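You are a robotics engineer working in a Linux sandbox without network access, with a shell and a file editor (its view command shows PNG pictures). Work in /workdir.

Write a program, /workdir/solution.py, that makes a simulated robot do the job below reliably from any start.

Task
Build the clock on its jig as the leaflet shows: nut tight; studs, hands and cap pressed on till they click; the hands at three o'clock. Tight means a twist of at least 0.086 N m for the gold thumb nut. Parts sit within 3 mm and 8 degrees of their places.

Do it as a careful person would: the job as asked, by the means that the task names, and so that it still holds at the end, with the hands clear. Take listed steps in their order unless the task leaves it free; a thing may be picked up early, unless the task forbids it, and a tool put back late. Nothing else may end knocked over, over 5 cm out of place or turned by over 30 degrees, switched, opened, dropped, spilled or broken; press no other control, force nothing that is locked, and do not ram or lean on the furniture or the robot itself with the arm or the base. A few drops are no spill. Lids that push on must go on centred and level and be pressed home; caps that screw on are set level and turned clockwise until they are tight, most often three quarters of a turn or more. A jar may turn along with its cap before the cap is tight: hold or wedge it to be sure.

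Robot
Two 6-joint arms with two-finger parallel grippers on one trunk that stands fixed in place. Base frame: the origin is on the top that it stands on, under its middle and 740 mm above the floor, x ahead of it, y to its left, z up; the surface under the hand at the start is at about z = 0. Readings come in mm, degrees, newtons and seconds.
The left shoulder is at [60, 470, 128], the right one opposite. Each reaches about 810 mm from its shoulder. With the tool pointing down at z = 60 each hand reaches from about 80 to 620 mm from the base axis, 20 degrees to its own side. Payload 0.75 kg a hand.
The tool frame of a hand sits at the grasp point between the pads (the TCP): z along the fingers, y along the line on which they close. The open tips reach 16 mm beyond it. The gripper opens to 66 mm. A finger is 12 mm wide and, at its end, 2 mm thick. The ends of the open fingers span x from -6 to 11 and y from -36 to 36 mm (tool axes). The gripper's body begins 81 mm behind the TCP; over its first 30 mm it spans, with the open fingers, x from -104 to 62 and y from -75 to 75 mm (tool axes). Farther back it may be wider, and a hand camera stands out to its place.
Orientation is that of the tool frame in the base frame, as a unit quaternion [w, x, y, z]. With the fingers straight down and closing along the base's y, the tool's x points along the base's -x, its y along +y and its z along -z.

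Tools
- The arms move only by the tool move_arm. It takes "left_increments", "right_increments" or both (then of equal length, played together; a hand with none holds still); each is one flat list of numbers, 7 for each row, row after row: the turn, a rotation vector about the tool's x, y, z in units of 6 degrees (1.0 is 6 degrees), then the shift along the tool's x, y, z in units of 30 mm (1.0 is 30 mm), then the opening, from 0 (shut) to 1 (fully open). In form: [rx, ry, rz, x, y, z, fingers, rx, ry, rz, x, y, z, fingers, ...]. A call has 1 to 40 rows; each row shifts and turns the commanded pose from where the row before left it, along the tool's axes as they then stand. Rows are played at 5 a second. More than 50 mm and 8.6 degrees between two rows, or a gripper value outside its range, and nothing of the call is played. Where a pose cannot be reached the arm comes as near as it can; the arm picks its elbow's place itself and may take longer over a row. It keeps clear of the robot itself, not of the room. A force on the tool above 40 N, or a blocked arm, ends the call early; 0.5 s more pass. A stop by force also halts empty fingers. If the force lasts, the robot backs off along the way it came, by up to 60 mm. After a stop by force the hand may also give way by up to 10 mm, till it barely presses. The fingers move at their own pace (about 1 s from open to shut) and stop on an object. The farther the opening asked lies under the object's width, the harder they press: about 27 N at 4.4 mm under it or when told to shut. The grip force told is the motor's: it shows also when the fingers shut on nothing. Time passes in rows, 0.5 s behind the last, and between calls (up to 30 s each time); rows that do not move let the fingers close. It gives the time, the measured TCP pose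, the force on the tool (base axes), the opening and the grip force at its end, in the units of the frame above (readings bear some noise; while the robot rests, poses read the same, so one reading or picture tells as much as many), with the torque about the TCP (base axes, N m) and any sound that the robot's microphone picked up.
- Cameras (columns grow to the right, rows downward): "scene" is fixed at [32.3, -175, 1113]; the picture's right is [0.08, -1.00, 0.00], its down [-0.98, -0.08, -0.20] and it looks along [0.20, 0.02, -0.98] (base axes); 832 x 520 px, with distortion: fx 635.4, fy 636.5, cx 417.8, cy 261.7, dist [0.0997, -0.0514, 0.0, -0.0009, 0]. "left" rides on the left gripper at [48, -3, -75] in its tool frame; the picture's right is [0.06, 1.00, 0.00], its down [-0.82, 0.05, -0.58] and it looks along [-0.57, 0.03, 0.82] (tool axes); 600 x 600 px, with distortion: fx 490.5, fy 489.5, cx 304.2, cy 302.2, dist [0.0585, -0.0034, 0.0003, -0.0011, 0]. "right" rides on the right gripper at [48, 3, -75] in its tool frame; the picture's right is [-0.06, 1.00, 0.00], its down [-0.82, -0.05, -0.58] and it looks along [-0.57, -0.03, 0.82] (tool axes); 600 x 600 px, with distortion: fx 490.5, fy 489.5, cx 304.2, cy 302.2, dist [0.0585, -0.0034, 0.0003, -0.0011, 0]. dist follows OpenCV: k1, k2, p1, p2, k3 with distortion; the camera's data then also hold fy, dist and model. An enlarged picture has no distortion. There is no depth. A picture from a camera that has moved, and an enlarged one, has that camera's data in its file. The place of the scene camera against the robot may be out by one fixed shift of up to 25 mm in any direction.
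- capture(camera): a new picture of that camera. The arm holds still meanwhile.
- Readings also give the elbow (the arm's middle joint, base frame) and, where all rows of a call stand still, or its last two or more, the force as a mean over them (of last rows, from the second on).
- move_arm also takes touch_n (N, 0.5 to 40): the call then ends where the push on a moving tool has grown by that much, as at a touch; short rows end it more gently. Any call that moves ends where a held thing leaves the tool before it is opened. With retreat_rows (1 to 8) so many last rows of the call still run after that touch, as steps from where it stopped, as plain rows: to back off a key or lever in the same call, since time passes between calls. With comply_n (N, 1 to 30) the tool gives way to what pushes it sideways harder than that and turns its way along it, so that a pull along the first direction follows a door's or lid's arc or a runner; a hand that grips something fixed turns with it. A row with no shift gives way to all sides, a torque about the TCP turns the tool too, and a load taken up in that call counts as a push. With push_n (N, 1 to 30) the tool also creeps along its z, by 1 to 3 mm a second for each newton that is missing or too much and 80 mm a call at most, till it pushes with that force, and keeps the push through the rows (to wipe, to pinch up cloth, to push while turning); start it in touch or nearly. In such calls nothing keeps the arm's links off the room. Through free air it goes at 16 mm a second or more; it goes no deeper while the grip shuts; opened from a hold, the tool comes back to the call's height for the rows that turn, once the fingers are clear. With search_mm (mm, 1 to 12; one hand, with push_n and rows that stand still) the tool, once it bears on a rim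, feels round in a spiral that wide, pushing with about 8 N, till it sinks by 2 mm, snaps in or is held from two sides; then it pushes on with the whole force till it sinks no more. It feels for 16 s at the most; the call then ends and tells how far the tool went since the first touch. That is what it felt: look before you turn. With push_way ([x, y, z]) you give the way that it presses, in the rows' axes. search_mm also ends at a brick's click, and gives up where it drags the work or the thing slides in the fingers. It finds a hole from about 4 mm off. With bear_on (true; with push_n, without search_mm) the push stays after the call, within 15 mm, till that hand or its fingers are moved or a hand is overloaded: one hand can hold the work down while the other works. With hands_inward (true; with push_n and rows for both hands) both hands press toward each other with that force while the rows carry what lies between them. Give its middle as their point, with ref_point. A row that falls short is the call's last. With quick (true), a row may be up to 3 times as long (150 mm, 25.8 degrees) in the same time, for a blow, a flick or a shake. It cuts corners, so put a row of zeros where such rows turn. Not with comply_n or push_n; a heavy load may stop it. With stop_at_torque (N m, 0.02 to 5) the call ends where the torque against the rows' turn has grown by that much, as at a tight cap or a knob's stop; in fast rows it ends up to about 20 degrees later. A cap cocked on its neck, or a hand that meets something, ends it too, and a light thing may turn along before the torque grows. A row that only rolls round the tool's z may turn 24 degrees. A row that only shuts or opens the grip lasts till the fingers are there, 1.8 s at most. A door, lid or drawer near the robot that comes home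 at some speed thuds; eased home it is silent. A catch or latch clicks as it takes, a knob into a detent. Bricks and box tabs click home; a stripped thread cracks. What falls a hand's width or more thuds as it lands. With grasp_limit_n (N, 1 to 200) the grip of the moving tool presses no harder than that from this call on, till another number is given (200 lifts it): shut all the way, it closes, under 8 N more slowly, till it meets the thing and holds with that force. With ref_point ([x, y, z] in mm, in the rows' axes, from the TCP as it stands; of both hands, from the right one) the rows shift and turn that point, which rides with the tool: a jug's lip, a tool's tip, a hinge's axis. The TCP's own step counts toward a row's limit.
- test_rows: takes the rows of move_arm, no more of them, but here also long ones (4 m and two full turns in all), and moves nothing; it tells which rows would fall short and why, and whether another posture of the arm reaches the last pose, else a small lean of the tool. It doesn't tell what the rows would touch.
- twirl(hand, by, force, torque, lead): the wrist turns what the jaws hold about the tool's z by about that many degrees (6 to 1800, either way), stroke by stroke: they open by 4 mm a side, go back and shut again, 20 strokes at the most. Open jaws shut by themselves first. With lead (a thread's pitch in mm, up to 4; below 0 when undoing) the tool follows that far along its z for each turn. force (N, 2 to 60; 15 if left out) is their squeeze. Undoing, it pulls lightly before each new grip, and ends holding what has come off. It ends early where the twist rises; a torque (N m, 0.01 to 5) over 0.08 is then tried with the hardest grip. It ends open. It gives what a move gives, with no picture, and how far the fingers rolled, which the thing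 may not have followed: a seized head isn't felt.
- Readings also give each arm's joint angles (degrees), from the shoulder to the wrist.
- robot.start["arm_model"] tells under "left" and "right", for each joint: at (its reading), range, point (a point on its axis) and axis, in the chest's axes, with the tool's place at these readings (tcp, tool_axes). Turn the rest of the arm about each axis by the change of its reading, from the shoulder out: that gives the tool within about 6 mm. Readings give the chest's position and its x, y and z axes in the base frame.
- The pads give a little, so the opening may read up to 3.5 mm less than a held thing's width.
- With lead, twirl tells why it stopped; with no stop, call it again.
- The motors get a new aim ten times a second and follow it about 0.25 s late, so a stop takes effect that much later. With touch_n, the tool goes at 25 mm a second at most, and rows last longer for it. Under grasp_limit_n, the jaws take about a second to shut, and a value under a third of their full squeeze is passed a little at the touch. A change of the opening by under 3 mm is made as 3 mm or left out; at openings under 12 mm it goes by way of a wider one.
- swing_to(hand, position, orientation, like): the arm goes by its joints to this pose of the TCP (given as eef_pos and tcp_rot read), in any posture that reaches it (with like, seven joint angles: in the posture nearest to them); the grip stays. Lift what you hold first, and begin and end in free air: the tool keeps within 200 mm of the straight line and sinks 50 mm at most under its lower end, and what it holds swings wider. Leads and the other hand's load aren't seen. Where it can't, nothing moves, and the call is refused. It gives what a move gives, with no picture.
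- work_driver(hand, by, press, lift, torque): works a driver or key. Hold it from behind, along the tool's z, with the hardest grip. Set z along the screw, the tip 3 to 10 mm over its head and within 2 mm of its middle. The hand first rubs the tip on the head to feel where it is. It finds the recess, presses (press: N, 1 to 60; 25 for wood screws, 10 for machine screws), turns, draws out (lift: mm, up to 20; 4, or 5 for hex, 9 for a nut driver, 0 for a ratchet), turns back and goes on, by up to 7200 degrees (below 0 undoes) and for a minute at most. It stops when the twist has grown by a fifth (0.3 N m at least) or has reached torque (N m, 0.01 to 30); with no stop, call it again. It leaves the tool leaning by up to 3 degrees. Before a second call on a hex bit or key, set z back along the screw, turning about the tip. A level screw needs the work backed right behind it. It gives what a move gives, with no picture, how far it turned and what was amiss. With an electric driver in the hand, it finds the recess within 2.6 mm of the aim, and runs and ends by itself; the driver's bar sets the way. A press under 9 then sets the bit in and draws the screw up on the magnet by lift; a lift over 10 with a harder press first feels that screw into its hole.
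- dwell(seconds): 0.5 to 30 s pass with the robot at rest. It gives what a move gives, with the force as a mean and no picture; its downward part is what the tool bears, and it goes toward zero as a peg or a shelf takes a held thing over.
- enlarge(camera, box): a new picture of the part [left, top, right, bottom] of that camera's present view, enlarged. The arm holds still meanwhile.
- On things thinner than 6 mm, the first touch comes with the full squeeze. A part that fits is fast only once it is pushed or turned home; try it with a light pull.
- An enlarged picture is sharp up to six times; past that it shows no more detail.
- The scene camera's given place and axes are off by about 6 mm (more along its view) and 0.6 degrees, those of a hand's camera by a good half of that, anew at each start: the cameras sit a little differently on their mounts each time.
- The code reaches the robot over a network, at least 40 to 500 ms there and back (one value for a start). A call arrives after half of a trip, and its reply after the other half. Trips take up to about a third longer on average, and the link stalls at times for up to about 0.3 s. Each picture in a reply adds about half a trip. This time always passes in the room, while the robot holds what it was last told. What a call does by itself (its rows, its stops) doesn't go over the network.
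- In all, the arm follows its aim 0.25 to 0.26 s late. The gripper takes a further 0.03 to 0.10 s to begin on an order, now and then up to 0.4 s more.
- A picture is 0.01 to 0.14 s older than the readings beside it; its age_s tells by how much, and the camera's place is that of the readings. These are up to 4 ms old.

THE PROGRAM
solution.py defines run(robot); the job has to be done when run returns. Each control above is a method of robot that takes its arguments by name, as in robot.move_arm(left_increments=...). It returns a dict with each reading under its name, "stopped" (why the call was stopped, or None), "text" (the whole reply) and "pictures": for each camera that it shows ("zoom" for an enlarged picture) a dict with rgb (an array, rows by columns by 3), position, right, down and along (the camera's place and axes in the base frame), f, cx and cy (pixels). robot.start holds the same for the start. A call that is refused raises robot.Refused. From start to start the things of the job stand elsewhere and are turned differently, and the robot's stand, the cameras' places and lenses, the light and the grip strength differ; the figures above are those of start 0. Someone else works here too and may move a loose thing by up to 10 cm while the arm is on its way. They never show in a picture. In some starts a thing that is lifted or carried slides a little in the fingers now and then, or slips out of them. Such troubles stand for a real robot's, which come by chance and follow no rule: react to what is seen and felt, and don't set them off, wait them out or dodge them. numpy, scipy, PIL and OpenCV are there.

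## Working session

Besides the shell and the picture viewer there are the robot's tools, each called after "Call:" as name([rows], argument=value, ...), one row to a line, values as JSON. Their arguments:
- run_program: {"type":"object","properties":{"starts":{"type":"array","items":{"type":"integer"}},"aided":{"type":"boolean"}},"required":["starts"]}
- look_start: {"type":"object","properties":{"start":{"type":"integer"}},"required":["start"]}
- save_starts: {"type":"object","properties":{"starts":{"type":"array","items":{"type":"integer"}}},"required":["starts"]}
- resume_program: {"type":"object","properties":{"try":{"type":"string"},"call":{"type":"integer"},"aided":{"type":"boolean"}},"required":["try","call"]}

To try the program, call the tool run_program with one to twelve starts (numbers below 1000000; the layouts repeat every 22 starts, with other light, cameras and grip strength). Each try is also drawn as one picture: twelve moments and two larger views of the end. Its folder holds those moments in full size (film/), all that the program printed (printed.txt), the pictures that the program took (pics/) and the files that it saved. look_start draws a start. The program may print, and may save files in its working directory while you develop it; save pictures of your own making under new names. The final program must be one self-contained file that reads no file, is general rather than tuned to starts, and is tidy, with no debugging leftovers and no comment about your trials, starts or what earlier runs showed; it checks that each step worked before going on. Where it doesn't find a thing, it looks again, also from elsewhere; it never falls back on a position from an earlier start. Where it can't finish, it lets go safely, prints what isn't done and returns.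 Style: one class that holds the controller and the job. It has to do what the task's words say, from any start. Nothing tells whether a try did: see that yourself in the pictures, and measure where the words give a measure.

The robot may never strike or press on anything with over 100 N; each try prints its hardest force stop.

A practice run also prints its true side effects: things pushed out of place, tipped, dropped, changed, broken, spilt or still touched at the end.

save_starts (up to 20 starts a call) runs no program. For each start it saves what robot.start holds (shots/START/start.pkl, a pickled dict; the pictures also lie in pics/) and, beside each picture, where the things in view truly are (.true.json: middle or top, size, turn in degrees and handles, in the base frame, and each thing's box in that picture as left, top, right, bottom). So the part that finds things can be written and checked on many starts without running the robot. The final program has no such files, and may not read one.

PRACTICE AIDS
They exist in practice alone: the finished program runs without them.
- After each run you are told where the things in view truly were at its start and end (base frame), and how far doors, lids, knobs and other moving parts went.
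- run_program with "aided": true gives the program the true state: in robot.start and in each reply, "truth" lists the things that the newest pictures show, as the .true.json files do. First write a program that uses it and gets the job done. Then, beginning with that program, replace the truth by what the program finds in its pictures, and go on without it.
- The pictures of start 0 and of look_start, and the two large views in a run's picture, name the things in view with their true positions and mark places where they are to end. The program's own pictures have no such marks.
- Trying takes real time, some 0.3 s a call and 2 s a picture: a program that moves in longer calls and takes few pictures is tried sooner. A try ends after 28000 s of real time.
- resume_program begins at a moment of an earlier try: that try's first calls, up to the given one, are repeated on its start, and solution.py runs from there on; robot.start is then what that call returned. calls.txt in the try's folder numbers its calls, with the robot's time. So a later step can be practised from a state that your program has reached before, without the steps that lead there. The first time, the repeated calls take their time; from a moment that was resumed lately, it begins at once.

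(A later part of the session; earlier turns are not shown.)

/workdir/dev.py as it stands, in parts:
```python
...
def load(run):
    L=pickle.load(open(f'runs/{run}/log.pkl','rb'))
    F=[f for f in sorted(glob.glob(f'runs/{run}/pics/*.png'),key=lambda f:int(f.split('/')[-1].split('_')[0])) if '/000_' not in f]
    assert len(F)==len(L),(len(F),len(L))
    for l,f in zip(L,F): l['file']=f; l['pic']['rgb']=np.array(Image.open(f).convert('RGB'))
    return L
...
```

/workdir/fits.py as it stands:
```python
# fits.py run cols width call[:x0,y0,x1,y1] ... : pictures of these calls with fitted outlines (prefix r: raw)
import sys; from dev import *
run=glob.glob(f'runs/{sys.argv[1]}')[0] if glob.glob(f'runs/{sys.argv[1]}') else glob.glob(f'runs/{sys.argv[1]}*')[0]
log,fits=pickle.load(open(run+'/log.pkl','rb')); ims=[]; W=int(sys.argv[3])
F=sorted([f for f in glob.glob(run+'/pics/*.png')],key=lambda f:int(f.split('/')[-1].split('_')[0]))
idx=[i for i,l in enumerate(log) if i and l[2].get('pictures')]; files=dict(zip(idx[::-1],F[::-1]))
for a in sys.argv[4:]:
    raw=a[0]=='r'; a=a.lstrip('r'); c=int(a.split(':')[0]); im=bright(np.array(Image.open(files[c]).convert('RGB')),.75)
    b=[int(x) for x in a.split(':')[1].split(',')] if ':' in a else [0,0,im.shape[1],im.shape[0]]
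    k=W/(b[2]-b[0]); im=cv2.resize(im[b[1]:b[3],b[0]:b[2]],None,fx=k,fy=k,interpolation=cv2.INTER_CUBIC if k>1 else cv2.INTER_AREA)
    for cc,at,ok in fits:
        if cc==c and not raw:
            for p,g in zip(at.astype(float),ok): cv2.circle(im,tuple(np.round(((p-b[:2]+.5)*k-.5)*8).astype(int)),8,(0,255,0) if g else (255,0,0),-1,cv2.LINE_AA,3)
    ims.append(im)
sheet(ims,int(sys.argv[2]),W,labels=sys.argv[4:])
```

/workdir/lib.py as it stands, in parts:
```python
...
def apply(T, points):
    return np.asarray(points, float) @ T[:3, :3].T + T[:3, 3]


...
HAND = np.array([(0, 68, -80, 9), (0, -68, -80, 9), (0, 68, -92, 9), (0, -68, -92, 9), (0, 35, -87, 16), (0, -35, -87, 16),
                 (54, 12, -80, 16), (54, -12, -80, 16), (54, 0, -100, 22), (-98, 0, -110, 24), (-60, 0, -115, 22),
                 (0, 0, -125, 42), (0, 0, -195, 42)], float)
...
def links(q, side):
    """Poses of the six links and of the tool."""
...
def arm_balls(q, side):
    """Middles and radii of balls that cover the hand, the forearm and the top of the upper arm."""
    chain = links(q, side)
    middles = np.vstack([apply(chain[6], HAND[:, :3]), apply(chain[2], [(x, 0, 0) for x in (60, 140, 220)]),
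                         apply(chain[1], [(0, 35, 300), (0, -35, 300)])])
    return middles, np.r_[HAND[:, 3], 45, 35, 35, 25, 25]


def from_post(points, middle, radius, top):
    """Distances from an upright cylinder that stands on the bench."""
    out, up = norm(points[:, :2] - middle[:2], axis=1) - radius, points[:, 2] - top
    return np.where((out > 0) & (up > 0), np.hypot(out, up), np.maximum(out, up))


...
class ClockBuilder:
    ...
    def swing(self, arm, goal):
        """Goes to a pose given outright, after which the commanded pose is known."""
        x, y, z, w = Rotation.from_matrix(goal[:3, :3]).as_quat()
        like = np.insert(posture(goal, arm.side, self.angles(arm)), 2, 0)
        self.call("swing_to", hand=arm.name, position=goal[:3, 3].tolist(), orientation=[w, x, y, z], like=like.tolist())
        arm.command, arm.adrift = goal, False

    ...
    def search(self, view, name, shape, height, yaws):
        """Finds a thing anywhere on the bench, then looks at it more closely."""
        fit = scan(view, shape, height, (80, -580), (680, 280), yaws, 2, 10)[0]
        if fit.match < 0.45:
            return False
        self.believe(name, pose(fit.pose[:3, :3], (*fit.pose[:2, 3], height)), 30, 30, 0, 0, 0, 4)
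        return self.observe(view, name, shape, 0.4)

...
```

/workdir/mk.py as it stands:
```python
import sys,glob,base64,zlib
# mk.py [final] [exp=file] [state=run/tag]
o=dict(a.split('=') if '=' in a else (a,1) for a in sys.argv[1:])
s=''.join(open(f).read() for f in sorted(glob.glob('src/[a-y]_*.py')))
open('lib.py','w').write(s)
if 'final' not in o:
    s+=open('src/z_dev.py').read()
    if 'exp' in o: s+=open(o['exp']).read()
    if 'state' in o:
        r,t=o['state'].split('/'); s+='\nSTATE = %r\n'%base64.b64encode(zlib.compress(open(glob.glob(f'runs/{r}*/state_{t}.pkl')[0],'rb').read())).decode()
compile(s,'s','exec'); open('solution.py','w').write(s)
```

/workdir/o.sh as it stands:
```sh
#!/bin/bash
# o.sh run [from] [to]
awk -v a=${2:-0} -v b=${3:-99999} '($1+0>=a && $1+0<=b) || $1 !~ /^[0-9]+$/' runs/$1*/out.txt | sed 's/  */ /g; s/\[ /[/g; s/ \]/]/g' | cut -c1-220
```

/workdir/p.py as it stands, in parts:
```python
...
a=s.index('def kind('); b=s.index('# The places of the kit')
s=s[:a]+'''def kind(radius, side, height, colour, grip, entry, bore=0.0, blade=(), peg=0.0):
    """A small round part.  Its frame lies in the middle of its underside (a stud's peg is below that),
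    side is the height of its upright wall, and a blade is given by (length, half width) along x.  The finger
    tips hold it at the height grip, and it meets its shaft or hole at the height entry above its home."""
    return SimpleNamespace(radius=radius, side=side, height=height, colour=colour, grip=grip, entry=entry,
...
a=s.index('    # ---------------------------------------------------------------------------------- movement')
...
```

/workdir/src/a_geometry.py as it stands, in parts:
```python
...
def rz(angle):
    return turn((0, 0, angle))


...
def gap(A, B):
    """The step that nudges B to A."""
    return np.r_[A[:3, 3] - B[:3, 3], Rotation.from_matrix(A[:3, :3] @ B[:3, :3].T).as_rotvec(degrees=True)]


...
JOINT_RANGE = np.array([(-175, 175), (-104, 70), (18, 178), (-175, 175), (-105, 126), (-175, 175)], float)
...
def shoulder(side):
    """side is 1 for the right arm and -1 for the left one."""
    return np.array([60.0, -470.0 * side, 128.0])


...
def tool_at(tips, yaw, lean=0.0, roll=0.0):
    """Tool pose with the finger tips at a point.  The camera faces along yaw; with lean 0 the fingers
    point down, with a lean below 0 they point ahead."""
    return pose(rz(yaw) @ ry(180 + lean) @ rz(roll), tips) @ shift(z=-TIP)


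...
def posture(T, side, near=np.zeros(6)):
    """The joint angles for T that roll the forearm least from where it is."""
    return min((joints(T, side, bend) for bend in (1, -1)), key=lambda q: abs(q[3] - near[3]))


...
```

```bash
cd /workdir; for s in 0 2 3 4; do echo "== $s"; ./o.sh 024_start$s | grep -E "plan|NEST|DIAL|LEFT|PRESSED|MISHAP|SLID|False|!! .*stopped|reach" | cut -c1-170; done
```

```text
== 0
34 plan right 60 -35 21.5
36 see right movement False m0.03 n119 s5.6 [-17.7 -8.4 -8. 0.7 -0.5 -0.9] [432.2 104.9 -4.2] y86.9 t0.0
36 MISHAP it is not where it was
40 plan right 30 -20 23.0
61 NEST [0.39 -0.05 -2.05 0.66 0.26 0.19]
61 plan rubber washer [24.9 0. 15. 45.]
90 LEFT rubber washer [] m0.38 [-0. 0.3 1. -0. 0. 0.]
90 plan right (165, 90) 29
124 see right dial False m0.35 n472 s3.2 [-0.7 5.6 3.9 -0.8 0.1 -0.6] [290. -187.9 46.1] y-0.1 t0.2
124 DIAL [-1.76 -0.58 0.15 0.16 0.01 0.14]
124 plan steel washer [24.9 0. 15. 45.]
152 LEFT steel washer [] m0.81 [0.2 -0. 1.1 -0. 0. -0.]
152 plan nut [24.9 0. 15. 45.]
161 load m0.80 [-0.1 -0.1 0.1 -0. 0.3 0.] m0.96 [-0.5 -0.1 0.9 -0. 0.8 -0.] SLID
289 LEFT nut [] m0.60 [0.2 0.2 -0.5 -0. 0. -0.]
289 plan gold stud [24.9 0. 15. 105.]
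314 LEFT gold stud ['snap'] m0.64 [0.1 -0.1 0.2 0. 0. -0.]
314 plan gold stud [24.9 0. 15. 45.]
340 LEFT gold stud ['snap'] m0.62 [-0. -0.1 0.5 0. 0. -0.]
340 plan gold stud [14.1 20. -15. 45.]
372 LEFT gold stud ['snap'] m0.91 [-0. -0.1 0.4 0. -0. 0.]
372 plan gold stud [18.8 10. -30. -15.]
381 load m0.85 [0.3 0.1 0. 0.1 -0.3 0.] m1.00 [-2.9 0.1 2.4 -0.1 -12.2 -0.] SLID
383 load m0.76 [-0.8 -0.8 -0. -0.1 -1. -0.] m0.98 [-0.7 -0. -1.4 -0.2 -9.1 0.] SLID
407 LEFT gold stud [] m0.94 [-0. 0.2 1.2 -0. 0. -0.]
418 PRESSED ['snap']
418 plan pearl stud [24.9 0. 15. 75.]
441 LEFT pearl stud [] m1.00 [0.2 -0.2 1. -0. 0. -0.]
449 PRESSED ['snap']
449 plan pearl stud [24.9 0. 15. 45.]
473 LEFT pearl stud ['snap'] m1.00 [-0.1 -0. 0.5 0. 0. -0.]
473 plan pearl stud [24.9 0. 15. 45.]
496 LEFT pearl stud ['snap'] m1.00 [-0.1 -0.1 0.3 0. 0. -0.]
496 plan pearl stud [16.6 10. 15. 45.]
521 LEFT pearl stud ['snap'] m1.00 [-0.1 -0.3 0.6 0. 0. -0.]
521 plan pearl stud [19.1 10. -15. 45.]
530 load m0.67 [0.3 0. 0. -0. 0.2 -0.] m0.92 [-0.4 -0. 1.4 -0. -11.4 -0.] SLID
532 load m0.77 [0.1 -0. 0. -0. -0.1 -0.] m1.00 [1.2 0. -2.4 0.1 10.2 0.] SLID
== 2
34 plan right 50 -45 11.705995956127893
55 NEST [2.15 -1.13 -2.77 0.29 0.62 -0.48]
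55 plan rubber washer [24.9 0. 15. 45.]
84 LEFT rubber washer [] m0.58 [0.2 -0. 1. -0. 0. 0.]
84 plan right (195, 90) 29
118 DIAL [-0.71 -0.25 -0.39 0.02 -0.09 0.19]
118 plan steel washer [24.9 0. 15. 45.]
144 LEFT steel washer [] m0.92 [0.1 -0.2 0.2 -0. 0. -0.]
144 plan nut [24.9 0. 15. 45.]
281 LEFT nut [] m0.56 [0.2 0. -0.9 0. 0. 0.]
281 plan gold stud [24.9 0. 15. 105.]
304 LEFT gold stud [] m0.68 [0.3 0.1 1.5 0. 0. 0.]
313 PRESSED ['snap']
313 plan gold stud [24.8 0. 30. 45.]
336 LEFT gold stud ['snap'] m0.56 [-0.2 0. 0.2 0. -0. 0.]
336 plan gold stud [14.5 20. 0. 45.]
361 LEFT gold stud ['snap'] m0.98 [-0.1 -0.1 0.4 0. -0. 0.]
361 plan gold stud [23.7 0. 60. -15.]
362 !! move_arm stopped in row 13 (right hand): the arm was blocked (arm near the robot's body); the commanded pose is now the measured one ["stopped in row 13 (right han
365 !! move_arm None ["right hand out of reach, approached as far as the arm can: row 4 (row 4: the arm would meet the robot's body; short by 7.0 mm and 0.0 degrees)"]
368 !! move_arm None ["right hand out of reach, approached as far as the arm can: row 3 (row 3: the arm would meet the robot's body; short by 5.0 mm and 0.0 degrees)"]
== 3
34 plan right 50 -20 23.0
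55 NEST [-0.74 -0.33 -0.97 -0.35 1.2 -0.13]
55 plan rubber washer [24.9 0. 15. 45.]
83 LEFT rubber washer [] m0.56 [-0.3 0.3 0.1 -0. -0. -0.]
83 plan right (210, 90) 24.361137481558956
115 !! move_arm None ["right hand out of reach, approached as far as the arm can: row 3 (row 3: the arm would meet the robot's body; short by 6.0 mm and 0.0 degrees)"]
117 DIAL [-1.21 -0.4 0.12 0.09 0.05 -0.09]
117 plan steel washer [24.9 0. 15. 45.]
118 !! move_arm stopped in row 5 (right hand): the arm was blocked (upper arm on something outside); the commanded pose is now the measured one ['the right upper arm lean
120 !! move_arm stopped in row 3 (right hand): the arm was blocked (upper arm on something outside); the commanded pose is now the measured one ['the right upper arm lean
121 !! move_arm stopped in row 2 (right hand): the arm was blocked (upper arm on something outside); the commanded pose is now the measured one ['the right upper arm lean
123 !! move_arm stopped in row 3 (right hand): the arm was blocked (upper arm on something outside); the commanded pose is now the measured one ['the right upper arm lean
124 !! move_arm stopped in row 2 (right hand): the arm was blocked (upper arm on something outside); the commanded pose is now the measured one ['the right upper arm lean
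126 !! move_arm stopped in row 3 (right hand): the arm was blocked (upper arm on something outside); the commanded pose is now the measured one ['the right upper arm lean
 self.fit_part("steel washer", "dial", shift(z=DIAL_H))
== 4
34 plan right 50 -45 11.705983977637956
44 load m0.48 [-1. 0.5 -0.2 0.6 -0.3 -0.8] m0.68 [0.1 1.3 -1.2 0.2 0.9 -0.1] SLID
55 NEST [1.2 -1.74 -2.14 0.88 0.48 0.86]
55 plan rubber washer [24.9 0. 15. 45.]
84 LEFT rubber washer [] m0.56 [-0. -0.2 -0.6 0. -0. -0.]
84 plan right (165, 90) 29
118 DIAL [-1.23 -0.17 -0.33 0.21 -0.03 -0.02]
118 plan steel washer [24.9 0. 15. 45.]
144 LEFT steel washer [] m0.79 [0.3 0.2 1.6 -0. 0. 0.]
144 plan nut [24.9 0. 15. 45.]
270 LEFT nut [] m0.52 [0.4 0.3 -0.7 -0. 0. -0.]
270 plan gold stud [24.9 0. 15. 105.]
293 LEFT gold stud [] m0.64 [0.3 0.1 1.2 0. 0. 0.]
302 PRESSED ['snap']
302 plan gold stud [24.4 0. 45. 45.]
327 LEFT gold stud ['snap'] m0.61 [-0.1 -0. 0.3 0. 0. -0.]
327 plan gold stud [14.5 20. 0. 45.]
```

```bash
cd /workdir && cat > q.py <<'E'
import pickle,glob,sys
log,_=pickle.load(open(glob.glob('runs/%s*/log.pkl'%sys.argv[1])[0] if not glob.glob('runs/%s/log.pkl'%sys.argv[1]) else 'runs/%s/log.pkl'%sys.argv[1],'rb'))
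for c in sys.argv[2:]:
    n,k,r=log[int(c)]; a='left' if any('left' in str(x) for x in list(k)+[k.get('hand')]) else 'right'
    print(c,n,r.get(a+'_joint angles'),r.get(a+'_eef_pos'),r.get(a+'_elbow'),[l[:150] for l in r['text'].split('\n') if not l.startswith(('time_s','left_','right_','chest','right joints','left joints'))])
E
python3 q.py 024_start2 362 365 368; python3 q.py 024_start3 114 115 118 120; ./o.sh 024_start4 327 | head -8; python3 fits.py 024_start4 2 500 329 331; cp v/a.png v/b.png; python3 fits.py 024_start0 4 330 530:200,130,400,330 532:200,130,400,330 381:200,130,400,330 124
```

```text
362 move_arm [8.8, -36.0, 0.0, 147.3, -1.6, 69.0, -49.9] [209.3, -452.4, 97.2] [-66.1, -489.8, 406.0] ['stops so far: 1', "stopped in row 13 (right hand): the arm was blocked (arm near the robot's body); the commanded pose is now the measured one"]
365 move_arm [9.5, -35.2, 0.0, 149.3, -1.7, 65.5, -49.0] [209.5, -450.3, 85.1] [-62.1, -491.0, 407.9] ["right hand out of reach, approached as far as the arm can: row 4 (row 4: the arm would meet the robot's body; short by 7.0 mm and 0.0 degrees)", 'stops so far: 1']
368 move_arm [9.6, -35.1, 0.0, 149.3, -1.7, 65.3, -48.9] [210.0, -449.7, 84.7] [-61.8, -490.9, 407.9] ["right hand out of reach, approached as far as the arm can: row 3 (row 3: the arm would meet the robot's body; short by 5.0 mm and 0.0 degrees)", 'stops so far: 1']
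114 move_arm [90.0, 18.5, 0.0, 163.0, 61.3, -85.1, 89.4] [234.4, -231.0, 74.3] [59.9, -319.1, 393.8] []
115 move_arm [93.5, 18.4, 0.0, 163.8, 64.7, -85.2, 90.1] [225.8, -235.1, 73.8] [51.0, -319.0, 394.0] ["right hand out of reach, approached as far as the arm can: row 3 (row 3: the arm would meet the robot's body; short by 6.0 mm and 0.0 degrees)"]
118 move_arm [94.2, -23.0, 0.0, 160.7, 75.7, -70.0, 46.5] [225.1, -237.3, 186.5] [65.0, -532.0, 427.1] ['the right upper arm leant on something, up to 38 N', 'hardest press of base, trunk or arm so far: 36 N', 'stops so far: 1', 'stopped in row 5 (right hand): the arm was blocked (upper arm on something outside); the commanded pose is now the measured one']
120 move_arm [90.4, -22.4, 0.0, 156.6, 70.6, -57.9, 41.1] [217.7, -197.8, 185.4] [60.0, -530.0, 428.0] ['the right upper arm leant on something, up to 39 N', 'hardest press of base, trunk or arm so far: 37 N', 'stops so far: 2', 'stopped in row 3 (right hand): the arm was blocked (upper arm on something outside); the commanded pose is now the measured one']
327 see right dial True m0.80 n173 s0.6 [-0. -0.6 -0.3 0.1 0. -0.1] [344.3 -183.8 45.4] y-0.3 t0.0
327 LEFT gold stud ['snap'] m0.61 [-0.1 -0. 0.3 0. 0. -0.]
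327 plan gold stud [14.5 20. 0. 45.]
328 563s travel/take r n13 tips [214.5 -393.7 45.4] err [-0.3 0. 0.4] 0.2 F [2 0 4] w 66.0
329 see right mat True m0.93 n276 s1.1 [0.1 -0.6 0. -0.1 0. 0.2] [315.1 -432.2 0.] y-7.3 t0.0
329 part m0.83 [-0.1 0.4 0. 0. -0. 0.]
330 566s take/fit_part r n4 tips [208.2 -392.9 28.9] err [-0.6 0.4 1.1] 0.5 F [1 0 4] w 32.0
331 see right mat True m0.85 n208 s0.8 [0. -0. -0.4 -0. 0.1 0.1] [315.2 -432.2 0.] y-7.3 t0.0
```

View /workdir/v/b.png

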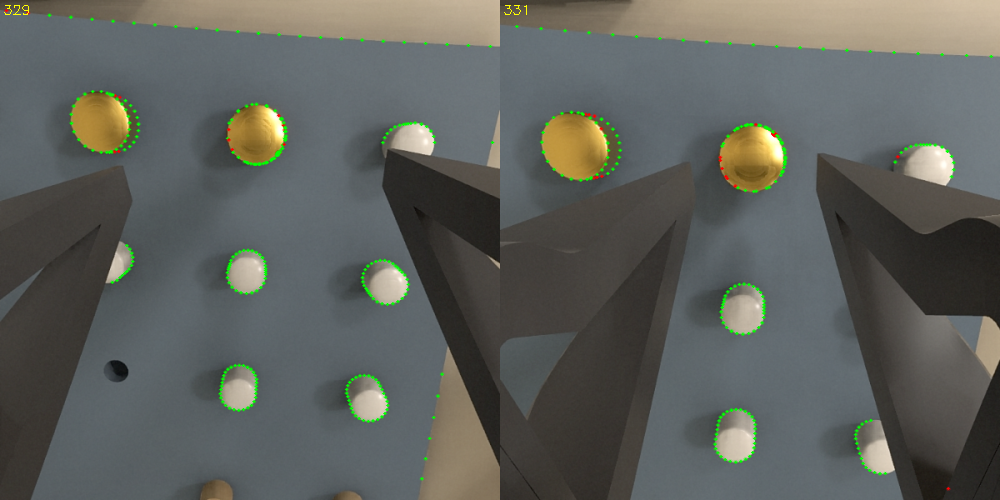

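View /workdir/v/a.png

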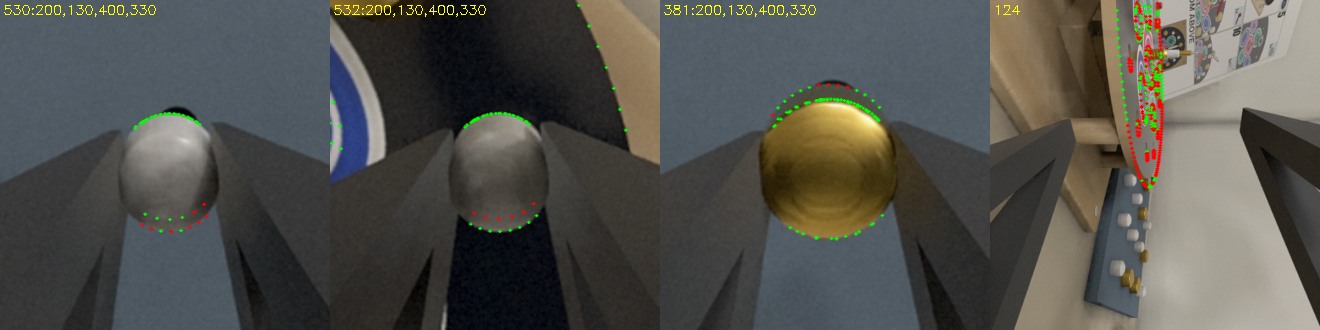

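View /workdir/runs/024_start3/film.png

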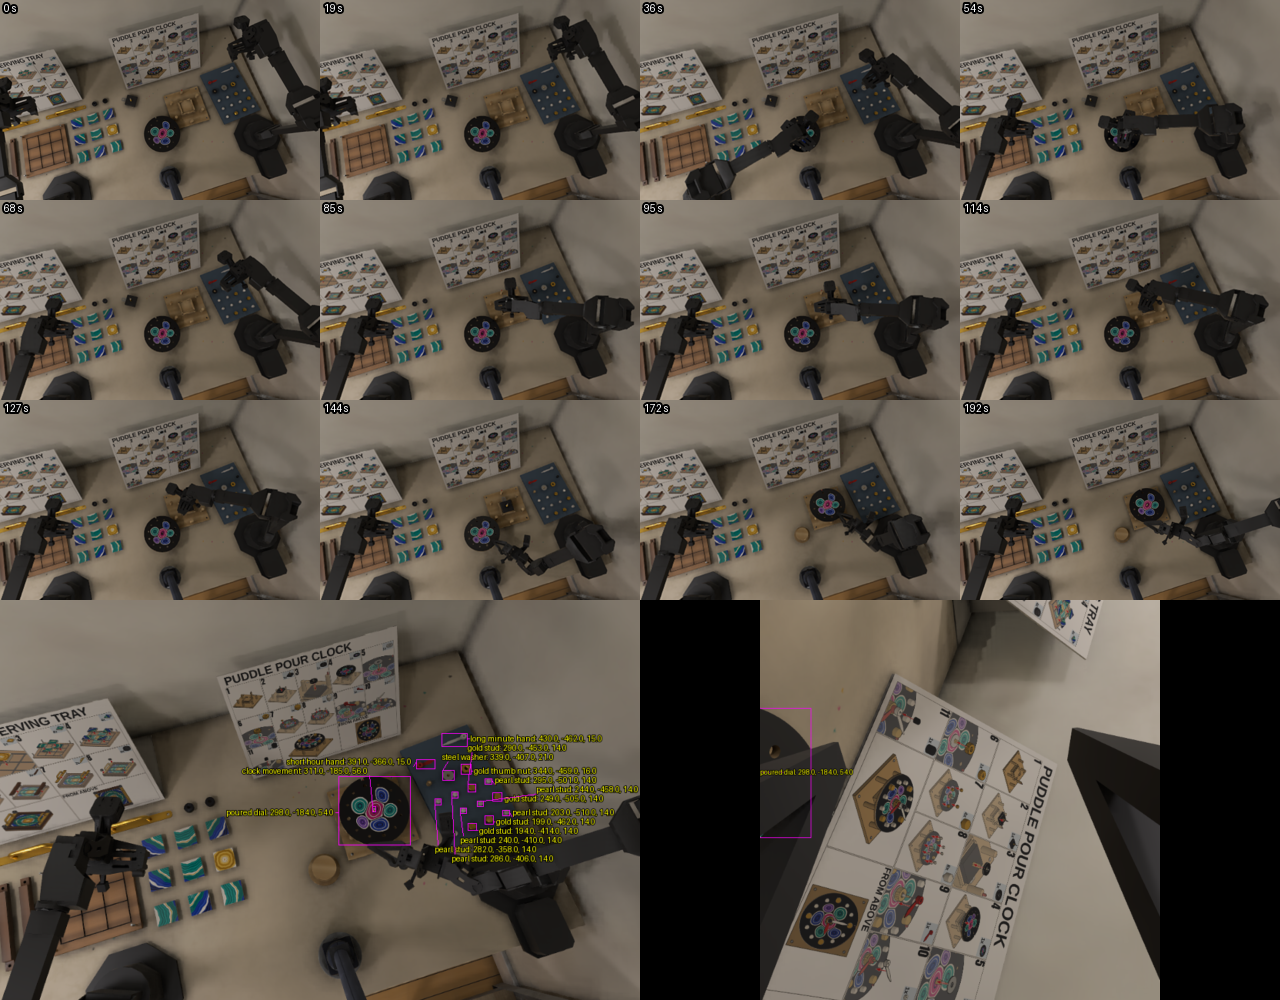

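```bash
cd /workdir && cat > x7.py <<'E'
def main(self):
    R = self.right; rng = np.random.default_rng(0); out = []
    self.swing(R, tool_at((400, -300, 190), 20))
    T0 = R.command
    while len(out) < 500:
        bearing = rng.uniform(-25, 100); fam = len(out) % 3
        if fam < 2: yaw, lean, roll, z = rng.uniform(-180, 180), rng.uniform(-30, 40) * (1 if fam else 1.5), 0, rng.choice([14, 14, 40, 105]) + rng.uniform(-8, 8)
        else: yaw, lean, roll, z = bearing + rng.uniform(-120, 120), rng.uniform(-88, -70), rng.choice([-90, 90]), rng.uniform(60, 150)
        Ts = [tool_at((*(shoulder(1) + rz(bearing) @ (r, 0, 0))[:2], z), yaw, lean, roll) for r in (np.arange(330, 57, -7) if fam < 2 else np.arange(480, 207, -7))]
        qs = [posture(Ts[0], 1)]
        for T in Ts[1:]: qs.append(posture(T, 1, qs[-1]))
        if (qs[0] < JOINT_RANGE[:, 0] + 3).any() or (qs[0] > JOINT_RANGE[:, 1] - 3).any(): continue
        rows = []; last = T0
        for T in Ts:
            s = gap(T, last); A = last[:3, :3].T; rows.append(np.r_[A @ s[3:] / 6, A @ s[:3] / 30, 1]); last = T
        r = self.robot._r.test_rows(right_increments=np.ravel(rows).tolist())
        out.append((np.array(qs), r['text']))
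    pickle.dump(out, open('probe.pkl', 'wb'))
E
python3 mk.py exp=x7.py
```

```text
(no output)
```

Call:
run_program(starts=[0])

```text
start 0: the program ran to its end; ended at 48 s after 501 calls; force stops 0; side effects: none; picture: runs/025_start0/film.png
truly, at the start (base frame, mm): clock movement middle [436.0, 119.0, 30.0], turned -3.0 degrees; poured dial middle [261.0, -19.0, 43.0], turned -41.0 degrees; rubber washer middle [340.0, -316.0, 22.0], turned 98.0 degrees; steel washer middle [347.0, -369.0, 21.0], turned 98.0 degrees; gold thumb nut middle [354.0, -421.0, 16.0], turned 98.0 degrees; gold stud middle [261.0, -472.0, 14.0], turned 98.0 degrees; gold stud middle [300.0, -418.0, 14.0], turned 98.0 degrees; gold stud middle [203.0, -383.0, 14.0], turned 98.0 degrees; gold stud middle [209.0, -430.0, 14.0], turned 98.0 degrees; pearl stud middle [196.0, -335.0, 14.0], turned 98.0 degrees; pearl stud middle [248.0, -376.0, 14.0], turned 98.0 degrees; pearl stud middle [216.0, -478.0, 14.0], turned 98.0 degrees; pearl stud middle [288.0, -323.0, 14.0], turned 98.0 degrees; pearl stud middle [255.0, -424.0, 14.0], turned 98.0 degrees; pearl stud middle [307.0, -465.0, 14.0], turned 98.0 degrees; pearl stud middle [294.0, -370.0, 14.0], turned 98.0 degrees
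truly, at the end (base frame, mm): clock movement middle [436.0, 119.0, 30.0], turned -3.0 degrees; poured dial middle [261.0, -19.0, 43.0], turned -41.0 degrees; rubber washer middle [340.0, -316.0, 22.0], turned 98.0 degrees; steel washer middle [347.0, -369.0, 21.0], turned 98.0 degrees; gold thumb nut middle [354.0, -421.0, 16.0], turned 98.0 degrees; gold stud middle [261.0, -472.0, 14.0], turned 98.0 degrees; gold stud middle [300.0, -418.0, 14.0], turned 98.0 degrees; gold stud middle [203.0, -383.0, 14.0], turned 98.0 degrees; gold stud middle [209.0, -430.0, 14.0], turned 98.0 degrees; pearl stud middle [196.0, -335.0, 14.0], turned 98.0 degrees; pearl stud middle [248.0, -376.0, 14.0], turned 98.0 degrees; pearl stud middle [216.0, -478.0, 14.0], turned 98.0 degrees; pearl stud middle [288.0, -323.0, 14.0], turned 98.0 degrees; pearl stud middle [255.0, -424.0, 14.0], turned 98.0 degrees; pearl stud middle [307.0, -465.0, 14.0], turned 98.0 degrees; pearl stud middle [294.0, -370.0, 14.0], turned 98.0 degrees
```

```bash
cd /workdir; python3 -c "
import pickle,re,collections
o=pickle.load(open('runs/025_start0/probe.pkl','rb'))
for q,t in o[:5]: print(t[:600]);print()
"
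```

```text
right hand would fall short: row 32, 33, 34, 35, 36, 37, 38, 39 (row 32: the arm would meet the robot's body; short by 10.0 mm and 0.0 degrees; no clear posture reaches the last pose from here)

right hand would fall short: row 28, 29, 30, 31, 32, 33, 34, 35, 36, 37, 38, 39 (row 28: the arm would meet the robot's body; short by 6.0 mm and 0.0 degrees; no clear posture reaches the last pose from here)

right hand would fall short: row 1, 2, 3, 4, 5, 6, 7, 8, 9, 10, 11, 12 (row 1: the arm would meet the robot's body; short by 15.0 mm and 4.0 degrees; another posture of the arm reaches the last pose)

right hand would fall short: row 1, 2, 3, 4, 5, 6, 7, 8, 9, 10, 11, 12, 13, 14, 15, 16, 17, 18, 19, 20, 21, 22, 23, 24, 25, 26, 27, 28, 29, 30, 31, 32, 33, 34, 35, 36, 37, 38, 39 (row 1: joint 6 at its end (1 is at the shoulder); short by 8.0 mm and 4.0 degrees; no clear posture reaches the last pose from here)

right hand would fall short: row 22, 23, 24, 25, 26, 27, 28, 29, 30, 31, 32, 33, 34, 35, 36, 37, 38, 39 (row 22: the arm would meet the robot's body; short by 8.0 mm and 0.0 degrees; no clear posture reaches the last pose from here)
```

```bash
cd /workdir && cat > t5.py <<'E'
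import pickle,re,collections
from lib import *
np.set_printoptions(suppress=True,precision=1,linewidth=200)
o=pickle.load(open('runs/025_start0/probe.pkl','rb'))
B=collections.defaultdict(list); OK=[]
for q,t in o:
    m=re.search(r'\(row (\d+): ([^;]*);',t)
    if not m: OK+=list(q); continue
    n=int(m.group(1))
    if n>2: B[m.group(2)].append((q[n-2]+q[n-3])/2); OK+=list(q[:n-3])
print({k:len(v) for k,v in B.items()},len(OK))
pickle.dump((dict(B),OK),open('bound.pkl','wb'))
for k,v in B.items():
    if 'body' not in k: print(k,np.array(v)[:6])
Q=np.array(B["the arm would meet the robot's body"])
import matplotlib; matplotlib.use('Agg'); import matplotlib.pyplot as plt
f,ax=plt.subplots(2,3,figsize=(13,8)); ax=ax.ravel()
ax[0].scatter(Q[:,1],Q[:,2],c=Q[:,4],s=9); ax[0].set_title('q2,q3 col q5')
ax[1].scatter(Q[:,5],Q[:,4],c=Q[:,2],s=9); ax[1].set_title('q6,q5 col q3')
P=[]
for q in Q:
    at,r=arm_balls(q,1); at=at[:13]; d=norm((at-shoulder(1))[:,:2],axis=1)-r[:13]; i=d.argmin(); P.append((d[i],at[i,2],i))
P=np.array(P); s=ax[2].scatter(P[:,0],P[:,1],c=P[:,2],s=9,cmap='tab20'); plt.colorbar(s)
ax[3].scatter(Q[:,0],P[:,0],c=P[:,1],s=9)
ax[4].scatter(Q[:,5],P[:,0],c=P[:,1],s=9)
ax[5].scatter(Q[:,3],Q[:,2],c=P[:,0],s=9)
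plt.tight_layout(); plt.savefig('v/a.png',dpi=95)
E
python3 t5.py
```

```text
{"the arm would meet the robot's body": 315, 'joint 4 at its end (1 is at the shoulder)': 1} 10383
joint 4 at its end (1 is at the shoulder) [[ 37.8   5.7 142.1   1.8 -41.  -91. ]]Traceback (most recent call last):
  File "/workdir/t5.py", line 16, in <module>
    import matplotlib; matplotlib.use('Agg'); import matplotlib.pyplot as plt
    ^^^^^^^^^^^^^^^^^
ModuleNotFoundError: No module named 'matplotlib'
```

View /workdir/v/a.png

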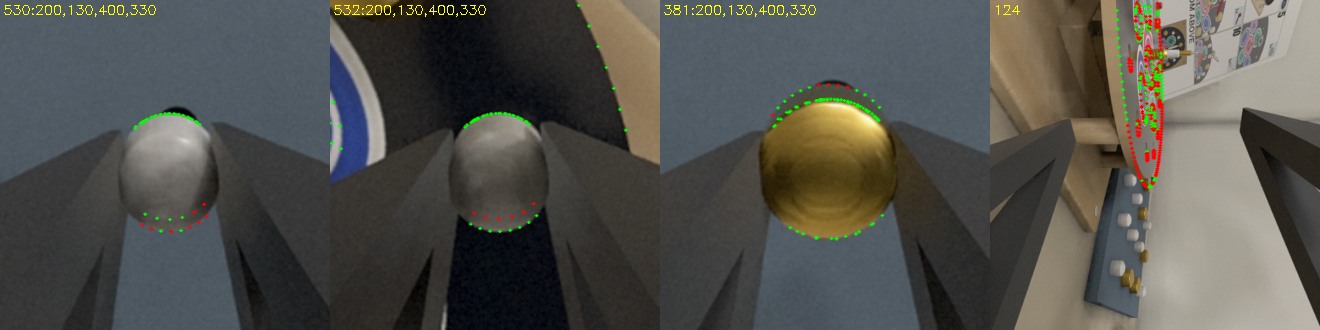

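```bash
cd /workdir && cat > t6.py <<'E'
import pickle
from lib import *
np.set_printoptions(suppress=True,precision=0,linewidth=220)
B,OK=pickle.load(open('bound.pkl','rb')); Q=np.array(B["the arm would meet the robot's body"]); OK=np.array(OK+list(Q))
def seg(P,a,b):
    t=np.clip((P-a)@(b-a)/((b-a)@(b-a)),0,1); return norm(P-a-np.outer(t,b-a),axis=1)
H=np.vstack([HAND,[(0,35,10,6),(0,-35,10,6)]])
def feats(q):
    c=links(q,1); at=apply(c[6],H[:,:3]); r=H[:,3]; s=shoulder(1)
    return np.array([from_post(at,s,0,150)-r, from_post(at,s,95,20)-r, seg(at,s,apply(c[1],(0,0,300)))-r, seg(at,c[2][:3,3],apply(c[2],(260,0,0)))-r, from_post(at,np.zeros(2),22,2000)-r, 0*r+(180-q[2])*5])
F=np.array([feats(q) for q in OK]); thr=F.min(0); print(thr)
G=np.array([feats(q) for q in Q]); M=(G-thr).reshape(len(Q),-1)
print(np.percentile(M.min(1),[50,75,90,97,100]))
m=G.min(2); print(m.min(0))
for i in np.argsort(Q[:,2])[::9]: print(Q[i],m[i],G[i].argmin(1))
E
python3 t6.py
```

```text
[[ 49.  38.  59.  44.  62.  58.   4.   8.  12.  23.  54.  48.  32.  59.  56.]
 [ 46.  53.  41.  46.  61.  61.  37.  27.  28.  34.  53.  42.  42.  17.   6.]
 [ 66.  51.  73.  57.  76.  71.  23.  28.  33.  28.  66.  58.  41.  60.  58.]
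 [ 84.  82.  73.  72.  75.  77.  60.  65.  44.  49.  44.  22.  -4. 167. 175.]
 [ 25.  51.  19.  51.  40.  73.  22.  40.  19. -10.  21.  26.   4.  36.  55.]
 [ 23.  23.  23.  23.  23.  23.  23.  23.  23.  23.  23.  23.  23.  23.  23.]]
[5. 5. 6. 6. 7.]
[  4.   6.  23.  -3. 162.  24.]
[ 64.  15. 131.  -8.  92.  -5.] [113.  28. 140.  -2. 214. 244.] [13 13 13 12 12  0]
[ 42.   4. 139. -17.  74. -16.] [123.  28. 140.  -0. 326. 204.] [13 13  6 12 12  0]
[  -4.   -9.  142.    9.   73. -166.] [ 99.  31. 100.  -0. 424. 188.] [ 9 13  9 12  9  0]
[-35.  -9. 143.  23.  71.  32.] [126.  41. 126.  -0. 502. 184.] [ 1 14  1 12  7  0]
[  13.   -4.  145.   15.   64. -159.] [112.  28. 113.   0. 367. 177.] [ 9 13  9 12  9  0]
[ -37.   -4.  145.   23.   62. -149.] [129.  40. 133.   0. 482. 175.] [ 0 13  0 12  9  0]
[  -1.  -13.  146.    4.   72. -174.] [ 72.  28.  75.  -0. 430. 172.] [ 9 13  9 12  9  0]
[ 86.  -8. 147. -17.  64. -27.] [118.  23. 122.   0. 174. 167.] [13 13  6 12  9  0]
[ 71. -10. 147. -20.  59. -38.] [121.  39. 124.   1. 197. 165.] [ 0 13  0 12  9  0]
[114. -44. 148. -18.  87. 124.] [ 61.  91.  69.  -1. 265. 162.] [ 1 14 14 12  2  0]
[  7. -14. 148.  -5.  63. -12.] [ 96.  30.  96.   0. 412. 159.] [ 6 13  6 12  0  0]
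[ 51.  -7. 149.  27.  59.  37.] [112.  37. 117.   1. 244. 157.] [ 1 14  1 12  0  0]
[ 69. -21. 149. -20.  60. -59.] [ 99.  44.  99.   1. 221. 154.] [ 0 13  0 12  9  0]
[ 48.  -8. 150.  32.  63.  37.] [103.  37. 106.   0. 248. 152.] [ 1 14  1 12  0  0]
[  9. -58. 150.  -0.  89.  -5.] [ 47.  92.  64.  -2. 379. 151.] [ 6 13  6 12  0  0]
[122. -53. 150. -12.  83.  91.] [ 53.  88.  67.  -1. 290. 149.] [ 1 14 14 12  0  0]
[ 12.  -3. 150.  48.  70.  31.] [107.  71. 109.  -0. 306. 148.] [ 1 14  3 12 13  0]
[  4. -21. 151.  -6.  52. 117.] [105.  39. 105.   1. 440. 146.] [ 1 14  1 12  7  0]
[ 15.  -1. 151.  54.  57.  35.] [123.  62. 129.   1. 316. 143.] [ 3  1  3 12 14  0]
[  21.  -18.  152.   20.   48. -106.] [105.  51. 105.   1. 302. 141.] [ 2 13  2 12  9  0]
[ 20.  -6. 152. -47.  55. 138.] [113.  67. 116.   1. 410. 139.] [ 3  1  3 12 12  0]
[  37.  -22.  153.   -9.   44. -121.] [112.  61. 112.   1. 317. 133.] [ 9 13  9 12  9  0]
[ 65. -19. 154. -39.  53. -63.] [106.  71. 106.   1. 268. 130.] [ 2 13  2 12  9  0]
[-18. -22. 154.  20.  45.  91.] [106.  56. 106.   1. 462. 129.] [ 3 14  3 12  1  0]
[ 28. -64. 155.   9.  81. 132.] [ 51.  79.  63.  -1. 345. 126.] [ 9 14  9 12  7  0]
[ 58. -25. 156.  -6.  44.  36.] [100.  65. 100.   2. 267. 122.] [ 8 14  8 12  0  0]
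[-70. -56. 156.  29.  81. -96.] [ 54.  84.  61.  -1. 445. 120.] [ 6 13  6 12  0  0]
[ 65. -12. 156.  60.  13. 103.] [112.  36. 127.   3. 202. 118.] [ 9  9  9 12 14  0]
[ 23. -18. 157. -42.  42. -71.] [115.  61. 116.   2. 366. 114.] [ 2  9  2 12  9  0]
[ 61. -21. 159. -37.  39. -82.] [113.  55. 115.   2. 295. 107.] [ 2  9  2 12  9  0]
[ 70. -32. 159. -11.  40.  38.] [ 86.  66.  86.   2. 258. 103.] [ 8  7  8 12  0  0]
[-39. -38. 160.  30.  49. -80.] [ 90.  66.  91.   1. 459.  98.] [ 6 13  8 12  0  0]
[ 42. -25. 162. -42.  41. 101.] [102.  48. 105.   2. 351.  92.] [12  7  3 12 12  0]
[  49.    1.  168.   91.  -79. -101.] [ 79.  54.  79.  -1. 343.  59.] [12  2 12 12 12  0]
[ 112.   -7.  172.   52.  -68. -102.] [ 61.  78.  62.  -0. 191.  40.] [12  2 12 12 14  0]
```

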